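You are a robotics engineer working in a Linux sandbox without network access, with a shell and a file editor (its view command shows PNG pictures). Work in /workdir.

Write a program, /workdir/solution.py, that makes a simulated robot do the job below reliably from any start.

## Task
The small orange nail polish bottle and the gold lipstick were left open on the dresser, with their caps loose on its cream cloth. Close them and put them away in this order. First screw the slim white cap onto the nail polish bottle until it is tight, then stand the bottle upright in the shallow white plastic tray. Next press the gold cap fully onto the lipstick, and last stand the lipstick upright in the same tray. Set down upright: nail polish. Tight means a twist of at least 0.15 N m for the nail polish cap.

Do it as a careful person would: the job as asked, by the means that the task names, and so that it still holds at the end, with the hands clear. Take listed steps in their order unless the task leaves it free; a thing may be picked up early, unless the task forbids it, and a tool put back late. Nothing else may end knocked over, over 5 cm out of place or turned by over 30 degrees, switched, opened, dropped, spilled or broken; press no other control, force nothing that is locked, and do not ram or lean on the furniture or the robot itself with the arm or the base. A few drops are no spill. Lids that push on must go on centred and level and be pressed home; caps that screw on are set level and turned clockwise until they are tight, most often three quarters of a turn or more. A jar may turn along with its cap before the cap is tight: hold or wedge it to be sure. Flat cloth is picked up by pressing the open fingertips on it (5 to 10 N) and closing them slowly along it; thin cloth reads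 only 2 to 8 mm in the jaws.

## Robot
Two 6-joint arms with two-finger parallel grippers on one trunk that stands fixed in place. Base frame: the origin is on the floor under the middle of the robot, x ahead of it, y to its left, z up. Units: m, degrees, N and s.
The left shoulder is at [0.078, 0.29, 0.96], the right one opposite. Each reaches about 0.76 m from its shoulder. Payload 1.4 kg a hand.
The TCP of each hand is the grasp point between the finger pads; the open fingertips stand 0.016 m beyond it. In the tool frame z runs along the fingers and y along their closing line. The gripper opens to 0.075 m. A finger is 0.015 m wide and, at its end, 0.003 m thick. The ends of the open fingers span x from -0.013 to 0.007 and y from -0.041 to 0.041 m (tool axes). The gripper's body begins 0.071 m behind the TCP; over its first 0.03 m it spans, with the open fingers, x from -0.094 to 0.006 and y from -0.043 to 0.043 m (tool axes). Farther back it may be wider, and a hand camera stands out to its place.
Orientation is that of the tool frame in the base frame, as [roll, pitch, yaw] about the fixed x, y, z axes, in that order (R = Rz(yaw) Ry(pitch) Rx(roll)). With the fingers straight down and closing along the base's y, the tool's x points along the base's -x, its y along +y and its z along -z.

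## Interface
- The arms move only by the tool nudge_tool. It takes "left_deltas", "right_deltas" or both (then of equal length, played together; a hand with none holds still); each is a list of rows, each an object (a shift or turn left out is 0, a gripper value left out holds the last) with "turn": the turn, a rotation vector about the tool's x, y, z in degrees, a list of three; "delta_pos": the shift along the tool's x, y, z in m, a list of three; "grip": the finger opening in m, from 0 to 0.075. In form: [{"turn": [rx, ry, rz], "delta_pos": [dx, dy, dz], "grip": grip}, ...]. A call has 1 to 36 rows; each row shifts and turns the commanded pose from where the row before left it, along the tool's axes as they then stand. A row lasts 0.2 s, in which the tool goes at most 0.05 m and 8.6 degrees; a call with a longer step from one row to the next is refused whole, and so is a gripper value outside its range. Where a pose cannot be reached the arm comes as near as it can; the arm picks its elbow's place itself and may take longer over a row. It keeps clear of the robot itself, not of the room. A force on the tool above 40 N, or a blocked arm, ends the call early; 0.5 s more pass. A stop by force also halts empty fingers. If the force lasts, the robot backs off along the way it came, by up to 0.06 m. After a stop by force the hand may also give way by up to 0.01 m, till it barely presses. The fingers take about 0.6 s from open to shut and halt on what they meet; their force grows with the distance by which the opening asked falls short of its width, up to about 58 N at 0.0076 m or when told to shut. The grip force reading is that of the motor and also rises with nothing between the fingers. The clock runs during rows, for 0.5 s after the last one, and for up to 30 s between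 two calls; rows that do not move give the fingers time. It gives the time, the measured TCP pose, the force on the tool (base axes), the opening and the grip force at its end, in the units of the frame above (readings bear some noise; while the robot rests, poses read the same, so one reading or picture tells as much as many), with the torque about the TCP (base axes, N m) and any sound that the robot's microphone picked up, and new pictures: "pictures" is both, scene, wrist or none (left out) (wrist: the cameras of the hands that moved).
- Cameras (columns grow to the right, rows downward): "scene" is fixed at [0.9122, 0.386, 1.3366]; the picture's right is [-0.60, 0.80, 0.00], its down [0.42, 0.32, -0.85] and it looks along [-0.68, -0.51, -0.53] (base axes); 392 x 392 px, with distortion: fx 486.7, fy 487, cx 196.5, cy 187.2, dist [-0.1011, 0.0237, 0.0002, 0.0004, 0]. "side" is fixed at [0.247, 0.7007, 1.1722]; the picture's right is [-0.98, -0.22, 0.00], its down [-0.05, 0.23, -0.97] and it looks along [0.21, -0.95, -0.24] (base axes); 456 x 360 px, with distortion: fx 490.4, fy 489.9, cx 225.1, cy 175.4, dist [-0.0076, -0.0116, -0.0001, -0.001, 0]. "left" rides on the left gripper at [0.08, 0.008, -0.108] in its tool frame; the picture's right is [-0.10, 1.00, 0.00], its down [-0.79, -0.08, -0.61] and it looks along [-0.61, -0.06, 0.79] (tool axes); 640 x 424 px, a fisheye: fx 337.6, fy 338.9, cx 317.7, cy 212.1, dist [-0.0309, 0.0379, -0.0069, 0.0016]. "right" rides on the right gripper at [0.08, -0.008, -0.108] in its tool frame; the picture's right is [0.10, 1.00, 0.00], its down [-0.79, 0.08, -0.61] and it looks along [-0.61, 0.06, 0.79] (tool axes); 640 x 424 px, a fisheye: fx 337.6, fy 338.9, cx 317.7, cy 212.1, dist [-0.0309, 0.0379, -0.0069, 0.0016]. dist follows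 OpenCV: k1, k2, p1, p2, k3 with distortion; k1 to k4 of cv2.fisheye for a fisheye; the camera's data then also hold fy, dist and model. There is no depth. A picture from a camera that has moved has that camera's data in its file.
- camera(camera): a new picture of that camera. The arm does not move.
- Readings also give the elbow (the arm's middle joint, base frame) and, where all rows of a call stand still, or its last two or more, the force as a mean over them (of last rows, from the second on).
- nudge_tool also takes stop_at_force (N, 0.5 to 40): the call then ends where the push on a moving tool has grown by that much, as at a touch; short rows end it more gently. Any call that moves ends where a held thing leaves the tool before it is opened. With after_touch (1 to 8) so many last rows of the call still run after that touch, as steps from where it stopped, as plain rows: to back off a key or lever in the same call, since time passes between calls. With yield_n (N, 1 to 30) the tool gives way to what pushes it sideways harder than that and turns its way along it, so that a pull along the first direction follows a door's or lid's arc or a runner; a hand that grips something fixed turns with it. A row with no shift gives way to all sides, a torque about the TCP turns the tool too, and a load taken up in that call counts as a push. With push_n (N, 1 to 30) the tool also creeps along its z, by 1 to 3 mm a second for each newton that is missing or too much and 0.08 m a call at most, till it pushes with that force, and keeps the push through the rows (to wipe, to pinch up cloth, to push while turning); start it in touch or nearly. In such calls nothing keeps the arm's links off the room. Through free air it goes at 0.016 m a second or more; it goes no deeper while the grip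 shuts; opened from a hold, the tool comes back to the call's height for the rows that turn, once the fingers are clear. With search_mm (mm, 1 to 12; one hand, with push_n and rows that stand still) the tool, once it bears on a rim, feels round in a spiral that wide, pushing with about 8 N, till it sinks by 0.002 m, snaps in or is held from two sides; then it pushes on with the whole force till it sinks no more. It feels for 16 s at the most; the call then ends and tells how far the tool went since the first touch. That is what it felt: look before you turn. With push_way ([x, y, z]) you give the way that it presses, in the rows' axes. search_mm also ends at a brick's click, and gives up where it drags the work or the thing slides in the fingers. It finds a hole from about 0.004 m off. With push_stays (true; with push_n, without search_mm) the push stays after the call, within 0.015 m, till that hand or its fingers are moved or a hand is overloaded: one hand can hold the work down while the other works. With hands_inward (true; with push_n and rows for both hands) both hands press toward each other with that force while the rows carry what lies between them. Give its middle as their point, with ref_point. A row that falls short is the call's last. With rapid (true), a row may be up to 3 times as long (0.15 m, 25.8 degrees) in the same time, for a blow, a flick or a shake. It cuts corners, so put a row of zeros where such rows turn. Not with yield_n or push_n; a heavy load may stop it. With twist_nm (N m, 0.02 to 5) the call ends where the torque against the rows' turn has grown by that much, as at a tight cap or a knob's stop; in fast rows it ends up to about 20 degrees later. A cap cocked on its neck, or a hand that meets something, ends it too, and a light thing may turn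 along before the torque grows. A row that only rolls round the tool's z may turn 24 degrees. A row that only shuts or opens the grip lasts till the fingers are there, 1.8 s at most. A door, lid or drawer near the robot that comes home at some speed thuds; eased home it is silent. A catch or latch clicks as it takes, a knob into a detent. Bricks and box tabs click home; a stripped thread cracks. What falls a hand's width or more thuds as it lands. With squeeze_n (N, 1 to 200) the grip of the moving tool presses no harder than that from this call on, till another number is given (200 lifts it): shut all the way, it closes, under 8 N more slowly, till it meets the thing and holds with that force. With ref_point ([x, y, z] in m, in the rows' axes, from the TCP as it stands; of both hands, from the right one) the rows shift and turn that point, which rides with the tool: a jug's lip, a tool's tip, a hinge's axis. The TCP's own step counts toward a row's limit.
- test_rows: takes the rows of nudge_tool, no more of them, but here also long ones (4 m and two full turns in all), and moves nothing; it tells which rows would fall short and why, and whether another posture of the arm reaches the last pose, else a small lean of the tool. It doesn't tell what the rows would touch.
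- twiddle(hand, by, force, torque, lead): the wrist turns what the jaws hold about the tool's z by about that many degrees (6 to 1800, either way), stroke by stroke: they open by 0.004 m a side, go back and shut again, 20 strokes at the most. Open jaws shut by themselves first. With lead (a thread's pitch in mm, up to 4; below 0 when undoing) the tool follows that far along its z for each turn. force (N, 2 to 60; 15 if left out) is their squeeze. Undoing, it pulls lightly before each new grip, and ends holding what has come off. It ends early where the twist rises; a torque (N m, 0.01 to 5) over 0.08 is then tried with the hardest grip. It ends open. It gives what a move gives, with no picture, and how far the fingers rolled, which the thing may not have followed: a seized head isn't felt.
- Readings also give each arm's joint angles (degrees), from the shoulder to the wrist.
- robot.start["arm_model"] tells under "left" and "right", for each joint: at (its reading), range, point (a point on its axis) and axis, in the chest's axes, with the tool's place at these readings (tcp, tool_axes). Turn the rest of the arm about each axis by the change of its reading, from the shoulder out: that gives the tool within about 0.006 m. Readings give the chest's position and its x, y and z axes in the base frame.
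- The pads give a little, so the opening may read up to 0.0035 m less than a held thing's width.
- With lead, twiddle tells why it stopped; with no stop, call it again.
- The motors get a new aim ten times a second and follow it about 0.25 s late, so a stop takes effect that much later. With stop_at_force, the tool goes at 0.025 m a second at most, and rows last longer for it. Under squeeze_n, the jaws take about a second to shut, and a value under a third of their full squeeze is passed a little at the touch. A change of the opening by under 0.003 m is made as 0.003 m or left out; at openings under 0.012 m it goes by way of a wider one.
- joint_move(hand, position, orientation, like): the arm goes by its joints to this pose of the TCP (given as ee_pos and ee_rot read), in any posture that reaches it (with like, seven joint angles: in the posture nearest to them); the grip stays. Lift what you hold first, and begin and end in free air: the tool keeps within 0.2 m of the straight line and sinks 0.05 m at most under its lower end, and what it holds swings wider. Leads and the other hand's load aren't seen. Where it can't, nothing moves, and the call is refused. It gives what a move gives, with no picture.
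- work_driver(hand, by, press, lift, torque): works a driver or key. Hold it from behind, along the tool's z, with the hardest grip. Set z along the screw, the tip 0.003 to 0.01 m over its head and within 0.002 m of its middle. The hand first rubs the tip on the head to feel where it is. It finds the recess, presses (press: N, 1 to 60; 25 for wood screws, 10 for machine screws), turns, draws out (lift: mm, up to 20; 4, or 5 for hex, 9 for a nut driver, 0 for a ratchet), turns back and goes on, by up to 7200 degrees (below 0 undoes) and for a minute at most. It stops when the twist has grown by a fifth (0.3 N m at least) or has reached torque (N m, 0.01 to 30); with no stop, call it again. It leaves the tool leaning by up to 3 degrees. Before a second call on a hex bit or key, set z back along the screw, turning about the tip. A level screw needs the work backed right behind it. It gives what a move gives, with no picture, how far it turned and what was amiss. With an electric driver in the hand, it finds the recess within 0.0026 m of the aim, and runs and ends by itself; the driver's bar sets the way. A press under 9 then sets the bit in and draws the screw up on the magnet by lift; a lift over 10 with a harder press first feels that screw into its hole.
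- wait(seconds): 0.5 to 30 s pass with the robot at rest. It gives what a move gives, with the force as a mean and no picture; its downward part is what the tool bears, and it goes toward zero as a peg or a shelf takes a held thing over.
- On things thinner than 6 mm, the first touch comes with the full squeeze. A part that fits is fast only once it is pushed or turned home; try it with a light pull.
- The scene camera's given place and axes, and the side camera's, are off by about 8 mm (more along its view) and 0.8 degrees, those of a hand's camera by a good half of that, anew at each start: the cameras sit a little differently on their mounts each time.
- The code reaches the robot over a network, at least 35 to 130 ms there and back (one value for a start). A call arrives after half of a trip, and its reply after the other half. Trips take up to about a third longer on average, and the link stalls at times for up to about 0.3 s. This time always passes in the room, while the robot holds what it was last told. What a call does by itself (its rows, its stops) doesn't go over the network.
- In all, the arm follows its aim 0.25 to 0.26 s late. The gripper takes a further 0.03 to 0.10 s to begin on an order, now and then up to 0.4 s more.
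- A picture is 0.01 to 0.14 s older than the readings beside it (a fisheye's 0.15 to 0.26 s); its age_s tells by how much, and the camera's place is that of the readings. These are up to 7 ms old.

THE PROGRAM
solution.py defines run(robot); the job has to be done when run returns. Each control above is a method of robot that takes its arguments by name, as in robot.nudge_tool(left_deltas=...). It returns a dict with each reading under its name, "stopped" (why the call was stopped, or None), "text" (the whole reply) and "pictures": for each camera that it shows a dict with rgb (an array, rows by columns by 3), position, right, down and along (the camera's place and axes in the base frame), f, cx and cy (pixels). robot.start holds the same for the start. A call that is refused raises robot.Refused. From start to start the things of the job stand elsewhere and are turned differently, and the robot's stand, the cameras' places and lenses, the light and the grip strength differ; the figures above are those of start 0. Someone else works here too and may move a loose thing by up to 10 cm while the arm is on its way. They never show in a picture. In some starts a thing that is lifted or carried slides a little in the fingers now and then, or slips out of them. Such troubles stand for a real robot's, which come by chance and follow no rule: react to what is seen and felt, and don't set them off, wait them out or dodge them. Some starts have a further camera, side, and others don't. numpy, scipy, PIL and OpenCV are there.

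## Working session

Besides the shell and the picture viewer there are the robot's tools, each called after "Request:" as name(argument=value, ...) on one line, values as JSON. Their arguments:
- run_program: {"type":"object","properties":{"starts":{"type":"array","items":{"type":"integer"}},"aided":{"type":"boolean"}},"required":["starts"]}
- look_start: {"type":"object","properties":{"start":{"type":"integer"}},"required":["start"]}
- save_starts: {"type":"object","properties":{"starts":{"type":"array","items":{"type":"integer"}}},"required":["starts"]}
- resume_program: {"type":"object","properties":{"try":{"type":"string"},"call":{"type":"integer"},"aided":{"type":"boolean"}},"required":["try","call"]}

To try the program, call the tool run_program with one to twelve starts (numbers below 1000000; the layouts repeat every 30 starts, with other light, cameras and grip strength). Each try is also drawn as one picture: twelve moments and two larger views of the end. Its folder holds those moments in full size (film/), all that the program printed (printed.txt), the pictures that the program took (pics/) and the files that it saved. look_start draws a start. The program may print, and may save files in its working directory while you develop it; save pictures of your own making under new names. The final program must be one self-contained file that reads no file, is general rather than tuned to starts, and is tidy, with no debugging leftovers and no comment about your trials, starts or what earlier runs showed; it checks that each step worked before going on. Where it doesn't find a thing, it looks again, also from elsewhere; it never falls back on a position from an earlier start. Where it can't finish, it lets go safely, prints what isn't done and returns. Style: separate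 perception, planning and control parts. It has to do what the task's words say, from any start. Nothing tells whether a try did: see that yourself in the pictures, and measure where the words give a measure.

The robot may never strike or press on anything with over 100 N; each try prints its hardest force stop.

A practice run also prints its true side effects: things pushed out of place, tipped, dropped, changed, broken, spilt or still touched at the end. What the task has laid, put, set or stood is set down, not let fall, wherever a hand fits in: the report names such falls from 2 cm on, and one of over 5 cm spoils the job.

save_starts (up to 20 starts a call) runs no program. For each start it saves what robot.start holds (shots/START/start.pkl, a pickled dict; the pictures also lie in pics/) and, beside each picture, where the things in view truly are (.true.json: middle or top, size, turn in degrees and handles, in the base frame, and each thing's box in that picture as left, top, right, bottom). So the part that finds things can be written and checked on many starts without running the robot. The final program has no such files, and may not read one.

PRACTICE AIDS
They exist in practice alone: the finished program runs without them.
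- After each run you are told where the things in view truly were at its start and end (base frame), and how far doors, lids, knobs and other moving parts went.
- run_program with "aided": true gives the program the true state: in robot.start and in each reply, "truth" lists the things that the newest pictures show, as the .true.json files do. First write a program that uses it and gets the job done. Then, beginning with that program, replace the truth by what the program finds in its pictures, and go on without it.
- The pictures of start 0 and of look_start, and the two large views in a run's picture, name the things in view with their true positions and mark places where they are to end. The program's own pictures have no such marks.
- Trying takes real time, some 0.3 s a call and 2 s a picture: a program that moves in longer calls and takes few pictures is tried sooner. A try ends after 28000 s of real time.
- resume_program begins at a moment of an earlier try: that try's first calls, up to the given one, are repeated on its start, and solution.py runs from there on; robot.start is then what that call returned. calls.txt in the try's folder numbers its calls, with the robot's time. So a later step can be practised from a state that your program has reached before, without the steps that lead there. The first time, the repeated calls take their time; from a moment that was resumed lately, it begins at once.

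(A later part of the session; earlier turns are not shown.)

Request:
run_program(starts=[129,130,138,139,140,141,143,144,146,147], aided=true)

```text
start 129: the program ran to its end; ended at 391 s after 253 calls; force stops 0; side effects: none; picture: runs/028_start129/film.png
truly, at the start (base frame, m): nail polish middle [0.49, 0.057, 0.824], turned 22.0 degrees; pod tray top [0.407, -0.062, 0.806], turned 50.0 degrees; lipstick middle [0.586, -0.004, 0.835], turned -40.0 degrees; music box winding key middle [0.424, -0.164, 0.842], turned to -0.0 degrees (shut 0.0, open 360.0); pod tray middle [0.407, -0.062, 0.819], turned 50.0 degrees; music box swan middle [0.499, -0.19, 0.915], turned to 0.1 degrees (shut 0.0, open 360.0); music box middle [0.5, -0.192, 0.835], turned -110.0 degrees; nail polish cap middle [0.584, 0.181, 0.818], turned -40.0 degrees; silk flower basket middle [0.623, -0.186, 0.961], turned -40.0 degrees
truly, at the end (base frame, m): nail polish middle [0.387, -0.093, 0.828], turned 73.0 degrees; pod tray top [0.407, -0.062, 0.806], turned 50.0 degrees; lipstick middle [0.435, -0.037, 0.839], turned -53.0 degrees; nail polish cap middle [0.387, -0.093, 0.859], turned 84.0 degrees; music box winding key middle [0.424, -0.164, 0.842], turned to 0.0 degrees (shut 0.0, open 360.0); music box swan middle [0.499, -0.19, 0.915], turned to 0.1 degrees (shut 0.0, open 360.0); pod tray middle [0.407, -0.062, 0.819], turned 50.0 degrees; lipstick cap middle [0.435, -0.037, 0.855], turned -64.0 degrees; music box middle [0.5, -0.192, 0.835], turned -110.0 degrees; silk flower basket middle [0.623, -0.186, 0.961], turned -40.0 degrees
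truly, parts that move: music box winding key turns from 0 (shut) to 360 (open) degrees: -0 at the start, -0 to -0 on the way, 0 at the end; music box swan turns from 0 (shut) to 360 (open) degrees: 0.1 at the start, 0.1 to 0.1 on the way, 0.1 at the end; dresser lamp knob turns from 0 (shut) to 90 (open) degrees: 0 at the start, 0 to 0 on the way, 0 at the end; dresser top right drawer slides from 0 (shut) to 349 (open) mm: 0 at the start, 0 to 0 on the way, 0 at the end; dresser top left drawer slides from 0 (shut) to 349 (open) mm: 0 at the start, 0 to 0 on the way, 0 at the end
Done.
calls 253 cpu 33

start 130: the program ran to its end; ended at 373 s after 258 calls; force stops 0; side effects: none; picture: runs/028_start130/film.png
truly, at the start (base frame, m): nail polish middle [0.493, 0.047, 0.824], turned 39.0 degrees; pod tray top [0.4, -0.107, 0.806], turned 50.0 degrees; lipstick middle [0.556, -0.039, 0.835], turned -54.0 degrees; music box winding key middle [0.417, -0.209, 0.842], turned to -0.0 degrees (shut 0.0, open 360.0); pod tray middle [0.4, -0.107, 0.819], turned 50.0 degrees; music box swan middle [0.492, -0.235, 0.915], turned to 0.1 degrees (shut 0.0, open 360.0); music box middle [0.493, -0.237, 0.835], turned -110.0 degrees; nail polish cap middle [0.576, 0.136, 0.818], turned -40.0 degrees; silk flower basket middle [0.616, -0.23, 0.961], turned -40.0 degrees; lipstick cap middle [0.653, 0.072, 0.824], turned -40.0 degrees
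truly, at the end (base frame, m): nail polish middle [0.368, -0.127, 0.828], turned 62.0 degrees; pod tray top [0.4, -0.107, 0.806], turned 50.0 degrees; lipstick middle [0.424, -0.083, 0.839], turned -67.0 degrees; nail polish cap middle [0.368, -0.127, 0.859], turned 60.0 degrees; music box winding key middle [0.417, -0.209, 0.842], turned to 0.0 degrees (shut 0.0, open 360.0); lipstick cap middle [0.424, -0.083, 0.855], turned -64.0 degrees; pod tray middle [0.4, -0.107, 0.819], turned 50.0 degrees; music box swan middle [0.492, -0.235, 0.915], turned to 0.1 degrees (shut 0.0, open 360.0); music box middle [0.494, -0.237, 0.835], turned -110.0 degrees; silk flower basket middle [0.616, -0.23, 0.961], turned -40.0 degrees
truly, parts that move: music box winding key turns from 0 (shut) to 360 (open) degrees: -0 at the start, -0 to -0 on the way, 0 at the end; music box swan turns from 0 (shut) to 360 (open) degrees: 0.1 at the start, 0.1 to 0.1 on the way, 0.1 at the end; dresser lamp knob turns from 0 (shut) to 90 (open) degrees: 0 at the start, 0 to 0 on the way, 0 at the end; dresser top right drawer slides from 0 (shut) to 349 (open) mm: 0 at the start, 0 to 0 on the way, 0 at the end; dresser top left drawer slides from 0 (shut) to 349 (open) mm: 0 at the start, 0 to 0 on the way, 0 at the end
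Done.
calls 258 cpu 32

start 138: the program ran to its end; ended at 366 s after 253 calls; force stops 0; side effects: none; picture: runs/028_start138/film.png
truly, at the start (base frame, m): nail polish middle [0.521, 0.032, 0.824], turned 122.0 degrees; pod tray top [0.406, -0.097, 0.806], turned 44.0 degrees; lipstick middle [0.551, -0.058, 0.835], turned -14.0 degrees; music box winding key middle [0.412, -0.2, 0.842], turned to -0.0 degrees (shut 0.0, open 360.0); music box swan middle [0.484, -0.234, 0.915], turned to 0.1 degrees (shut 0.0, open 360.0); pod tray middle [0.406, -0.097, 0.819], turned 44.0 degrees; music box middle [0.485, -0.236, 0.835], turned -116.0 degrees; silk flower basket middle [0.608, -0.243, 0.961], turned -46.0 degrees; nail polish cap middle [0.609, 0.125, 0.818], turned -46.0 degrees
truly, at the end (base frame, m): nail polish middle [0.383, -0.124, 0.828], turned 101.0 degrees; pod tray top [0.406, -0.097, 0.806], turned 44.0 degrees; lipstick middle [0.43, -0.075, 0.839], turned -25.0 degrees; nail polish cap middle [0.383, -0.124, 0.859], turned 19.0 degrees; music box winding key middle [0.412, -0.201, 0.842], turned to -0.0 degrees (shut 0.0, open 360.0); music box swan middle [0.484, -0.234, 0.915], turned to 0.1 degrees (shut 0.0, open 360.0); lipstick cap middle [0.43, -0.075, 0.855], turned -68.0 degrees; pod tray middle [0.406, -0.097, 0.819], turned 44.0 degrees; music box middle [0.485, -0.236, 0.835], turned -116.0 degrees; silk flower basket middle [0.608, -0.244, 0.961], turned -46.0 degrees
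truly, parts that move: music box winding key turns from 0 (shut) to 360 (open) degrees: -0 at the start, -0 to -0 on the way, -0 at the end; music box swan turns from 0 (shut) to 360 (open) degrees: 0.1 at the start, 0.1 to 0.1 on the way, 0.1 at the end; dresser lamp knob turns from 0 (shut) to 90 (open) degrees: 0 at the start, 0 to 0 on the way, 0 at the end; dresser top right drawer slides from 0 (shut) to 349 (open) mm: 0 at the start, 0 to 0 on the way, 0 at the end; dresser top left drawer slides from 0 (shut) to 349 (open) mm: 0 at the start, 0 to 0 on the way, 0 at the end
Done.
calls 253 cpu 34

start 139: the program ran to its end; ended at 348 s after 230 calls; force stops 0; side effects: none; picture: runs/028_start139/film.png
truly, at the start (base frame, m): nail polish middle [0.472, 0.04, 0.824], turned -82.0 degrees; pod tray top [0.403, -0.075, 0.806], turned 43.0 degrees; lipstick middle [0.583, -0.015, 0.835], turned -55.0 degrees; music box winding key middle [0.408, -0.178, 0.842], turned to -0.0 degrees (shut 0.0, open 360.0); pod tray middle [0.403, -0.075, 0.819], turned 43.0 degrees; music box swan middle [0.479, -0.213, 0.915], turned to 0.1 degrees (shut 0.0, open 360.0); music box middle [0.48, -0.215, 0.835], turned -117.0 degrees; nail polish cap middle [0.609, 0.145, 0.818], turned -47.0 degrees; silk flower basket middle [0.603, -0.224, 0.961], turned -47.0 degrees; lipstick cap middle [0.677, 0.072, 0.824], turned -47.0 degrees
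truly, at the end (base frame, m): nail polish middle [0.378, -0.101, 0.828], turned -90.0 degrees; pod tray top [0.403, -0.075, 0.806], turned 43.0 degrees; lipstick middle [0.43, -0.056, 0.839], turned -67.0 degrees; nail polish cap middle [0.378, -0.101, 0.859], turned 26.0 degrees; music box winding key middle [0.408, -0.178, 0.842], turned to 0.0 degrees (shut 0.0, open 360.0); music box swan middle [0.479, -0.213, 0.915], turned to 0.1 degrees (shut 0.0, open 360.0); lipstick cap middle [0.43, -0.056, 0.855], turned -63.0 degrees; pod tray middle [0.403, -0.075, 0.819], turned 43.0 degrees; music box middle [0.48, -0.215, 0.835], turned -117.0 degrees; silk flower basket middle [0.603, -0.224, 0.961], turned -47.0 degrees
truly, parts that move: music box winding key turns from 0 (shut) to 360 (open) degrees: -0 at the start, -0 to -0 on the way, 0 at the end; music box swan turns from 0 (shut) to 360 (open) degrees: 0.1 at the start, 0.1 to 0.1 on the way, 0.1 at the end; dresser lamp knob turns from 0 (shut) to 90 (open) degrees: 0 at the start, 0 to 0 on the way, 0 at the end; dresser top right drawer slides from 0 (shut) to 349 (open) mm: 0 at the start, 0 to 0 on the way, 0 at the end; dresser top left drawer slides from 0 (shut) to 349 (open) mm: 0 at the start, 0 to 0 on the way, 0 at the end; dresser middle right drawer slides from 0 (shut) to 349 (open) mm: 0 at the start, 0 to 0 on the way, 0 at the end
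Done.
calls 230 cpu 34

start 140: the program ran to its end; ended at 397 s after 218 calls; force stops 0; side effects: none; picture: runs/028_start140/film.png
truly, at the start (base frame, m): nail polish middle [0.465, 0.028, 0.824], turned 36.0 degrees; pod tray top [0.372, -0.116, 0.806], turned 45.0 degrees; lipstick middle [0.541, -0.058, 0.835], turned -77.0 degrees; music box winding key middle [0.379, -0.219, 0.842], turned to -0.0 degrees (shut 0.0, open 360.0); music box swan middle [0.451, -0.253, 0.915], turned to 0.1 degrees (shut 0.0, open 360.0); pod tray middle [0.372, -0.116, 0.819], turned 45.0 degrees; music box middle [0.453, -0.254, 0.835], turned -115.0 degrees; nail polish cap middle [0.572, 0.108, 0.818], turned -45.0 degrees; silk flower basket middle [0.576, -0.26, 0.961], turned -45.0 degrees; lipstick cap middle [0.642, 0.037, 0.824], turned -45.0 degrees
truly, at the end (base frame, m): nail polish middle [0.465, 0.028, 0.824], turned 36.0 degrees; pod tray top [0.372, -0.116, 0.806], turned 45.0 degrees; lipstick middle [0.541, -0.058, 0.835], turned -77.0 degrees; music box winding key middle [0.379, -0.219, 0.842], turned to -0.0 degrees (shut 0.0, open 360.0); music box swan middle [0.451, -0.253, 0.915], turned to 0.1 degrees (shut 0.0, open 360.0); pod tray middle [0.372, -0.116, 0.819], turned 45.0 degrees; music box middle [0.453, -0.254, 0.835], turned -115.0 degrees; nail polish cap middle [0.572, 0.108, 0.818], turned -45.0 degrees; silk flower basket middle [0.576, -0.26, 0.961], turned -45.0 degrees; lipstick cap middle [0.642, 0.037, 0.824], turned -45.0 degrees
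truly, parts that move: music box winding key turns from 0 (shut) to 360 (open) degrees: -0 at the start, -0 to -0 on the way, -0 at the end; music box swan turns from 0 (shut) to 360 (open) degrees: 0.1 at the start, 0.1 to 0.1 on the way, 0.1 at the end; dresser lamp knob turns from 0 (shut) to 90 (open) degrees: 0 at the start, 0 to 0 on the way, 0 at the end; dresser top right drawer slides from 0 (shut) to 349 (open) mm: 0 at the start, 0 to 0 on the way, 0 at the end; dresser top left drawer slides from 0 (shut) to 349 (open) mm: 0 at the start, 0 to 0 on the way, 0 at the end
Trying to find the things: cannot find the lipstick and the tray
Trying to find the things: cannot find the lipstick
Trying to find the things: cannot find the lipstick
Trying to find the things: cannot find the lipstick
Trying to find the things: cannot find the lipstick
Trying to find the things: cannot find the lipstick
Trying to find the things: cannot find the lipstick
Trying to find the things: cannot find the lipstick
Not done: find the things; set the white cap on the nail polish; screw the white cap tight; stand the nail polish in the tray; set the gold cap on the lipstick; press the gold cap home; stand the lipstick in the tray.
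calls 218 cpu 63

start 141: the program ran to its end; ended at 459 s after 303 calls; force stops 0; side effects: none; picture: runs/028_start141/film.png
truly, at the start (base frame, m): nail polish middle [0.579, 0.066, 0.824], turned 121.0 degrees; pod tray top [0.459, -0.06, 0.806], turned 48.0 degrees; lipstick middle [0.64, -0.007, 0.835], turned -42.0 degrees; music box winding key middle [0.473, -0.163, 0.842], turned to -0.0 degrees (shut 0.0, open 360.0); pod tray middle [0.459, -0.06, 0.819], turned 48.0 degrees; music box swan middle [0.547, -0.191, 0.915], turned to 0.1 degrees (shut 0.0, open 360.0); music box middle [0.549, -0.193, 0.835], turned -112.0 degrees
truly, at the end (base frame, m): nail polish middle [0.44, -0.088, 0.828], turned 130.0 degrees; pod tray top [0.459, -0.06, 0.806], turned 48.0 degrees; lipstick middle [0.483, -0.04, 0.839], turned -52.0 degrees; nail polish cap middle [0.44, -0.088, 0.859], turned 52.0 degrees; music box winding key middle [0.473, -0.163, 0.842], turned to 0.0 degrees (shut 0.0, open 360.0); music box swan middle [0.547, -0.191, 0.915], turned to 0.1 degrees (shut 0.0, open 360.0); pod tray middle [0.459, -0.06, 0.819], turned 48.0 degrees; lipstick cap middle [0.483, -0.04, 0.855], turned -62.0 degrees; music box middle [0.549, -0.193, 0.835], turned -112.0 degrees
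truly, parts that move: music box winding key turns from 0 (shut) to 360 (open) degrees: -0 at the start, -0 to -0 on the way, 0 at the end; music box swan turns from 0 (shut) to 360 (open) degrees: 0.1 at the start, 0.1 to 0.1 on the way, 0.1 at the end; dresser lamp knob turns from 0 (shut) to 90 (open) degrees: 0 at the start, 0 to 0 on the way, 0 at the end; dresser top right drawer slides from 0 (shut) to 349 (open) mm: 0 at the start, 0 to 0 on the way, 0 at the end
Done.
calls 303 cpu 39

start 143: the program ran to its end; ended at 460 s after 295 calls; force stops 0; side effects: lipstick tipped; lipstick/cap tipped; picture: runs/028_start143/film.png
truly, at the start (base frame, m): nail polish middle [0.566, 0.075, 0.824], turned -108.0 degrees; pod tray top [0.403, -0.089, 0.806], turned 41.0 degrees; lipstick middle [0.555, -0.012, 0.835], turned -34.0 degrees; pod tray middle [0.403, -0.089, 0.819], turned 41.0 degrees; music box winding key middle [0.452, -0.163, 0.842], turned to -0.0 degrees (shut 0.0, open 360.0); music box swan middle [0.525, -0.194, 0.915], turned to 0.1 degrees (shut 0.0, open 360.0); music box middle [0.526, -0.196, 0.835], turned -114.0 degrees; nail polish cap middle [0.636, 0.17, 0.818], turned -44.0 degrees
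truly, at the end (base frame, m): nail polish middle [0.377, -0.115, 0.828], turned -133.0 degrees; pod tray top [0.403, -0.089, 0.806], turned 41.0 degrees; lipstick middle [0.481, 0.031, 0.811], turned -119.0 degrees; nail polish cap middle [0.377, -0.115, 0.859], turned 14.0 degrees; music box winding key middle [0.452, -0.163, 0.842], turned to -0.0 degrees (shut 0.0, open 360.0); pod tray middle [0.403, -0.089, 0.819], turned 41.0 degrees; music box swan middle [0.525, -0.194, 0.915], turned to 0.1 degrees (shut 0.0, open 360.0); music box middle [0.526, -0.196, 0.835], turned -114.0 degrees; lipstick cap middle [0.465, 0.039, 0.811], turned -117.0 degrees
truly, parts that move: music box winding key turns from 0 (shut) to 360 (open) degrees: -0 at the start, -0 to -0 on the way, -0 at the end; music box swan turns from 0 (shut) to 360 (open) degrees: 0.1 at the start, 0.1 to 0.1 on the way, 0.1 at the end; dresser lamp knob turns from 0 (shut) to 90 (open) degrees: 0 at the start, 0 to 0 on the way, 0 at the end; dresser top right drawer slides from 0 (shut) to 349 (open) mm: 0 at the start, 0 to 0 on the way, 0 at the end; dresser top left drawer slides from 0 (shut) to 349 (open) mm: 0 at the start, 0 to 0 on the way, 0 at the end
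Trying to press the gold cap home: the gold cap is not where it was
Trying to press the gold cap home: the gold cap is not where it was
Trying to press the gold cap home: the gold cap is not where it was
Trying to press the gold cap home: the gold cap is not where it was
Trying to press the gold cap home: the gold cap is not where it was
Trying to press the gold cap home: the gold cap is not where it was
Trying to press the gold cap home: the gold cap is not where it was
Trying to press the gold cap home: the gold cap is not where it was
Not done: press the gold cap home; stand the lipstick in the tray.
calls 295 cpu 41

start 144: the program ran to its end; ended at 373 s after 250 calls; force stops 0; side effects: none; picture: runs/028_start144/film.png
truly, at the start (base frame, m): nail polish middle [0.504, 0.029, 0.824], turned 106.0 degrees; pod tray top [0.345, -0.136, 0.806], turned -134.0 degrees; lipstick middle [0.57, -0.055, 0.835], turned -46.0 degrees; pod tray middle [0.345, -0.136, 0.819], turned -134.0 degrees; music box winding key middle [0.39, -0.196, 0.842], turned to -0.0 degrees (shut 0.0, open 360.0); music box swan middle [0.462, -0.23, 0.915], turned to 0.1 degrees (shut 0.0, open 360.0); music box middle [0.463, -0.232, 0.835], turned -116.0 degrees; nail polish cap middle [0.588, 0.129, 0.818], turned -46.0 degrees; silk flower basket middle [0.586, -0.24, 0.961], turned -46.0 degrees; lipstick cap middle [0.657, 0.056, 0.824], turned -46.0 degrees
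truly, at the end (base frame, m): nail polish middle [0.316, -0.162, 0.828], turned 90.0 degrees; pod tray top [0.344, -0.136, 0.806], turned -134.0 degrees; lipstick middle [0.369, -0.114, 0.839], turned -64.0 degrees; nail polish cap middle [0.316, -0.162, 0.859], turned 3.0 degrees; lipstick cap middle [0.369, -0.114, 0.855], turned -77.0 degrees; music box winding key middle [0.39, -0.196, 0.842], turned to -0.0 degrees (shut 0.0, open 360.0); pod tray middle [0.344, -0.136, 0.819], turned -134.0 degrees; music box swan middle [0.462, -0.23, 0.915], turned to 0.1 degrees (shut 0.0, open 360.0); music box middle [0.463, -0.232, 0.835], turned -116.0 degrees; silk flower basket middle [0.586, -0.24, 0.961], turned -46.0 degrees
truly, parts that move: music box winding key turns from 0 (shut) to 360 (open) degrees: -0 at the start, -0 to -0 on the way, -0 at the end; music box swan turns from 0 (shut) to 360 (open) degrees: 0.1 at the start, 0.1 to 0.1 on the way, 0.1 at the end; dresser lamp knob turns from 0 (shut) to 90 (open) degrees: 0 at the start, 0 to 0 on the way, 0 at the end; dresser top right drawer slides from 0 (shut) to 349 (open) mm: 0 at the start, 0 to 0 on the way, 0 at the end
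Done.
calls 250 cpu 33

start 146: the program ran to its end; ended at 384 s after 254 calls; force stops 0; side effects: lipstick/cap is still touched; picture: runs/028_start146/film.png
truly, at the start (base frame, m): nail polish middle [0.525, -0.048, 0.824], turned 103.0 degrees; pod tray top [0.391, -0.161, 0.806], turned 42.0 degrees; lipstick middle [0.576, -0.129, 0.835], turned -48.0 degrees; pod tray middle [0.391, -0.161, 0.819], turned 42.0 degrees; music box winding key middle [0.393, -0.265, 0.842], turned to -0.0 degrees (shut 0.0, open 360.0); music box swan middle [0.464, -0.301, 0.915], turned to 0.1 degrees (shut 0.0, open 360.0); music box middle [0.465, -0.303, 0.835], turned -118.0 degrees; silk flower basket middle [0.587, -0.314, 0.961], turned -48.0 degrees; nail polish cap middle [0.6, 0.054, 0.818], turned -48.0 degrees; lipstick cap middle [0.667, -0.02, 0.824], turned -48.0 degrees
truly, at the end (base frame, m): nail polish middle [0.366, -0.186, 0.828], turned 122.0 degrees; pod tray top [0.391, -0.161, 0.806], turned 42.0 degrees; lipstick middle [0.576, -0.129, 0.835], turned -48.0 degrees; lipstick cap middle [0.209, 0.206, 1.012], turned -45.0 degrees; nail polish cap middle [0.366, -0.186, 0.859], turned 53.0 degrees; music box winding key middle [0.393, -0.265, 0.842], turned to -0.0 degrees (shut 0.0, open 360.0); pod tray middle [0.391, -0.161, 0.819], turned 42.0 degrees; music box swan middle [0.464, -0.301, 0.915], turned to 0.1 degrees (shut 0.0, open 360.0); music box middle [0.465, -0.303, 0.835], turned -118.0 degrees; silk flower basket middle [0.587, -0.314, 0.961], turned -48.0 degrees
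truly, parts that move: music box winding key turns from 0 (shut) to 360 (open) degrees: -0 at the start, -0 to -0 on the way, -0 at the end; music box swan turns from 0 (shut) to 360 (open) degrees: 0.1 at the start, 0.1 to 0.1 on the way, 0.1 at the end; dresser lamp knob turns from 0 (shut) to 90 (open) degrees: 0 at the start, 0 to 0 on the way, 0 at the end; dresser top right drawer slides from 0 (shut) to 349 (open) mm: 0 at the start, 0 to 0 on the way, 0 at the end; dresser top left drawer slides from 0 (shut) to 349 (open) mm: 0 at the start, 0 to 0 on the way, 0 at the end
Trying to set the gold cap on the lipstick: the gold cap is not where it was
Trying to set the gold cap on the lipstick: the gold cap is not where it was
Trying to set the gold cap on the lipstick: the gold cap is not where it was
Trying to set the gold cap on the lipstick: the gold cap is not where it was
Trying to set the gold cap on the lipstick: the gold cap is not where it was
Trying to set the gold cap on the lipstick: the gold cap is not where it was
Trying to set the gold cap on the lipstick: the gold cap is not where it was
Trying to set the gold cap on the lipstick: the gold cap is not where it was
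Trying to let go: the gold cap is not where it was
Not done: set the gold cap on the lipstick; press the gold cap home; stand the lipstick in the tray.
calls 254 cpu 46

start 147: the program ran to its end; ended at 547 s after 348 calls; force stops 0; side effects: none; picture: runs/028_start147/film.png
truly, at the start (base frame, m): nail polish middle [0.499, 0.072, 0.824], turned 12.0 degrees; pod tray top [0.423, -0.046, 0.806], turned 48.0 degrees; lipstick middle [0.604, 0.007, 0.835], turned -42.0 degrees; music box winding key middle [0.437, -0.149, 0.842], turned to -0.0 degrees (shut 0.0, open 360.0); pod tray middle [0.423, -0.046, 0.819], turned 48.0 degrees; music box swan middle [0.511, -0.177, 0.915], turned to 0.1 degrees (shut 0.0, open 360.0); music box middle [0.512, -0.179, 0.835], turned -112.0 degrees; nail polish cap middle [0.608, 0.191, 0.818], turned -42.0 degrees; silk flower basket middle [0.635, -0.176, 0.961], turned -42.0 degrees; lipstick cap middle [0.683, 0.125, 0.824], turned -42.0 degrees
truly, at the end (base frame, m): nail polish middle [0.402, -0.074, 0.828], turned -12.0 degrees; pod tray top [0.423, -0.046, 0.806], turned 48.0 degrees; lipstick middle [0.447, -0.025, 0.839], turned -52.0 degrees; nail polish cap middle [0.402, -0.074, 0.859], turned 10.0 degrees; music box winding key middle [0.437, -0.149, 0.842], turned to 0.0 degrees (shut 0.0, open 360.0); music box swan middle [0.511, -0.177, 0.915], turned to 0.1 degrees (shut 0.0, open 360.0); lipstick cap middle [0.447, -0.025, 0.855], turned -66.0 degrees; pod tray middle [0.423, -0.046, 0.819], turned 48.0 degrees; music box middle [0.512, -0.179, 0.835], turned -112.0 degrees; silk flower basket middle [0.636, -0.176, 0.961], turned -42.0 degrees
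truly, parts that move: music box winding key turns from 0 (shut) to 360 (open) degrees: -0 at the start, -0 to -0 on the way, 0 at the end; music box swan turns from 0 (shut) to 360 (open) degrees: 0.1 at the start, 0.1 to 0.1 on the way, 0.1 at the end; dresser lamp knob turns from 0 (shut) to 90 (open) degrees: 0 at the start, 0 to 0 on the way, 0 at the end; dresser top right drawer slides from 0 (shut) to 349 (open) mm: 0 at the start, 0 to 0 on the way, 0 at the end; dresser top left drawer slides from 0 (shut) to 349 (open) mm: 0 at the start, 0 to 0 on the way, 0 at the end
Done.
calls 348 cpu 43
```

```bash
cd /workdir && ls && wc -l src/*.py && ls runs | tail -15 && cat x.py
```

```text
a1.py
a10.py
a11.py
a12.py
a13.py
a14.py
a15.py
a2.py
a3.py
a4.py
a5.py
a6.py
a7.py
a8.py
a9.py
a9b.py
a9c.py
att.py
build.py
data
dev.py
devlib.py
e1.py
e10.py
e2.py
e3.py
e4.py
e5.py
e6.py
e7.py
e8.py
e9.py
ecommon.py
ed.py
exp.py
fing.py
fing2.py
finger.pkl
ft.py
kin.py
lay.py
lg.py
mont.py
off.py
off2.py
off3.py
ov.py
pics
plot.py
pr.py
prof.pkl
prof.py
runs
sfm.py
sh.py
shots
show.py
sim.py
sl.py
solution.py
src
src_old
src_v1
start0
t_det.py
vis.py
x.py
  171 src/0_geometry.py
  313 src/1_images.py
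  257 src/2_tracker.py
  199 src/3_finding.py
  262 src/4_planning.py
  177 src/5_control.py
  484 src/6_job.py
 1863 total
027_start132
027_start135
027_start137
027_start138
027_start139
028_start129
028_start130
028_start138
028_start139
028_start140
028_start141
028_start143
028_start144
028_start146
028_start147
```

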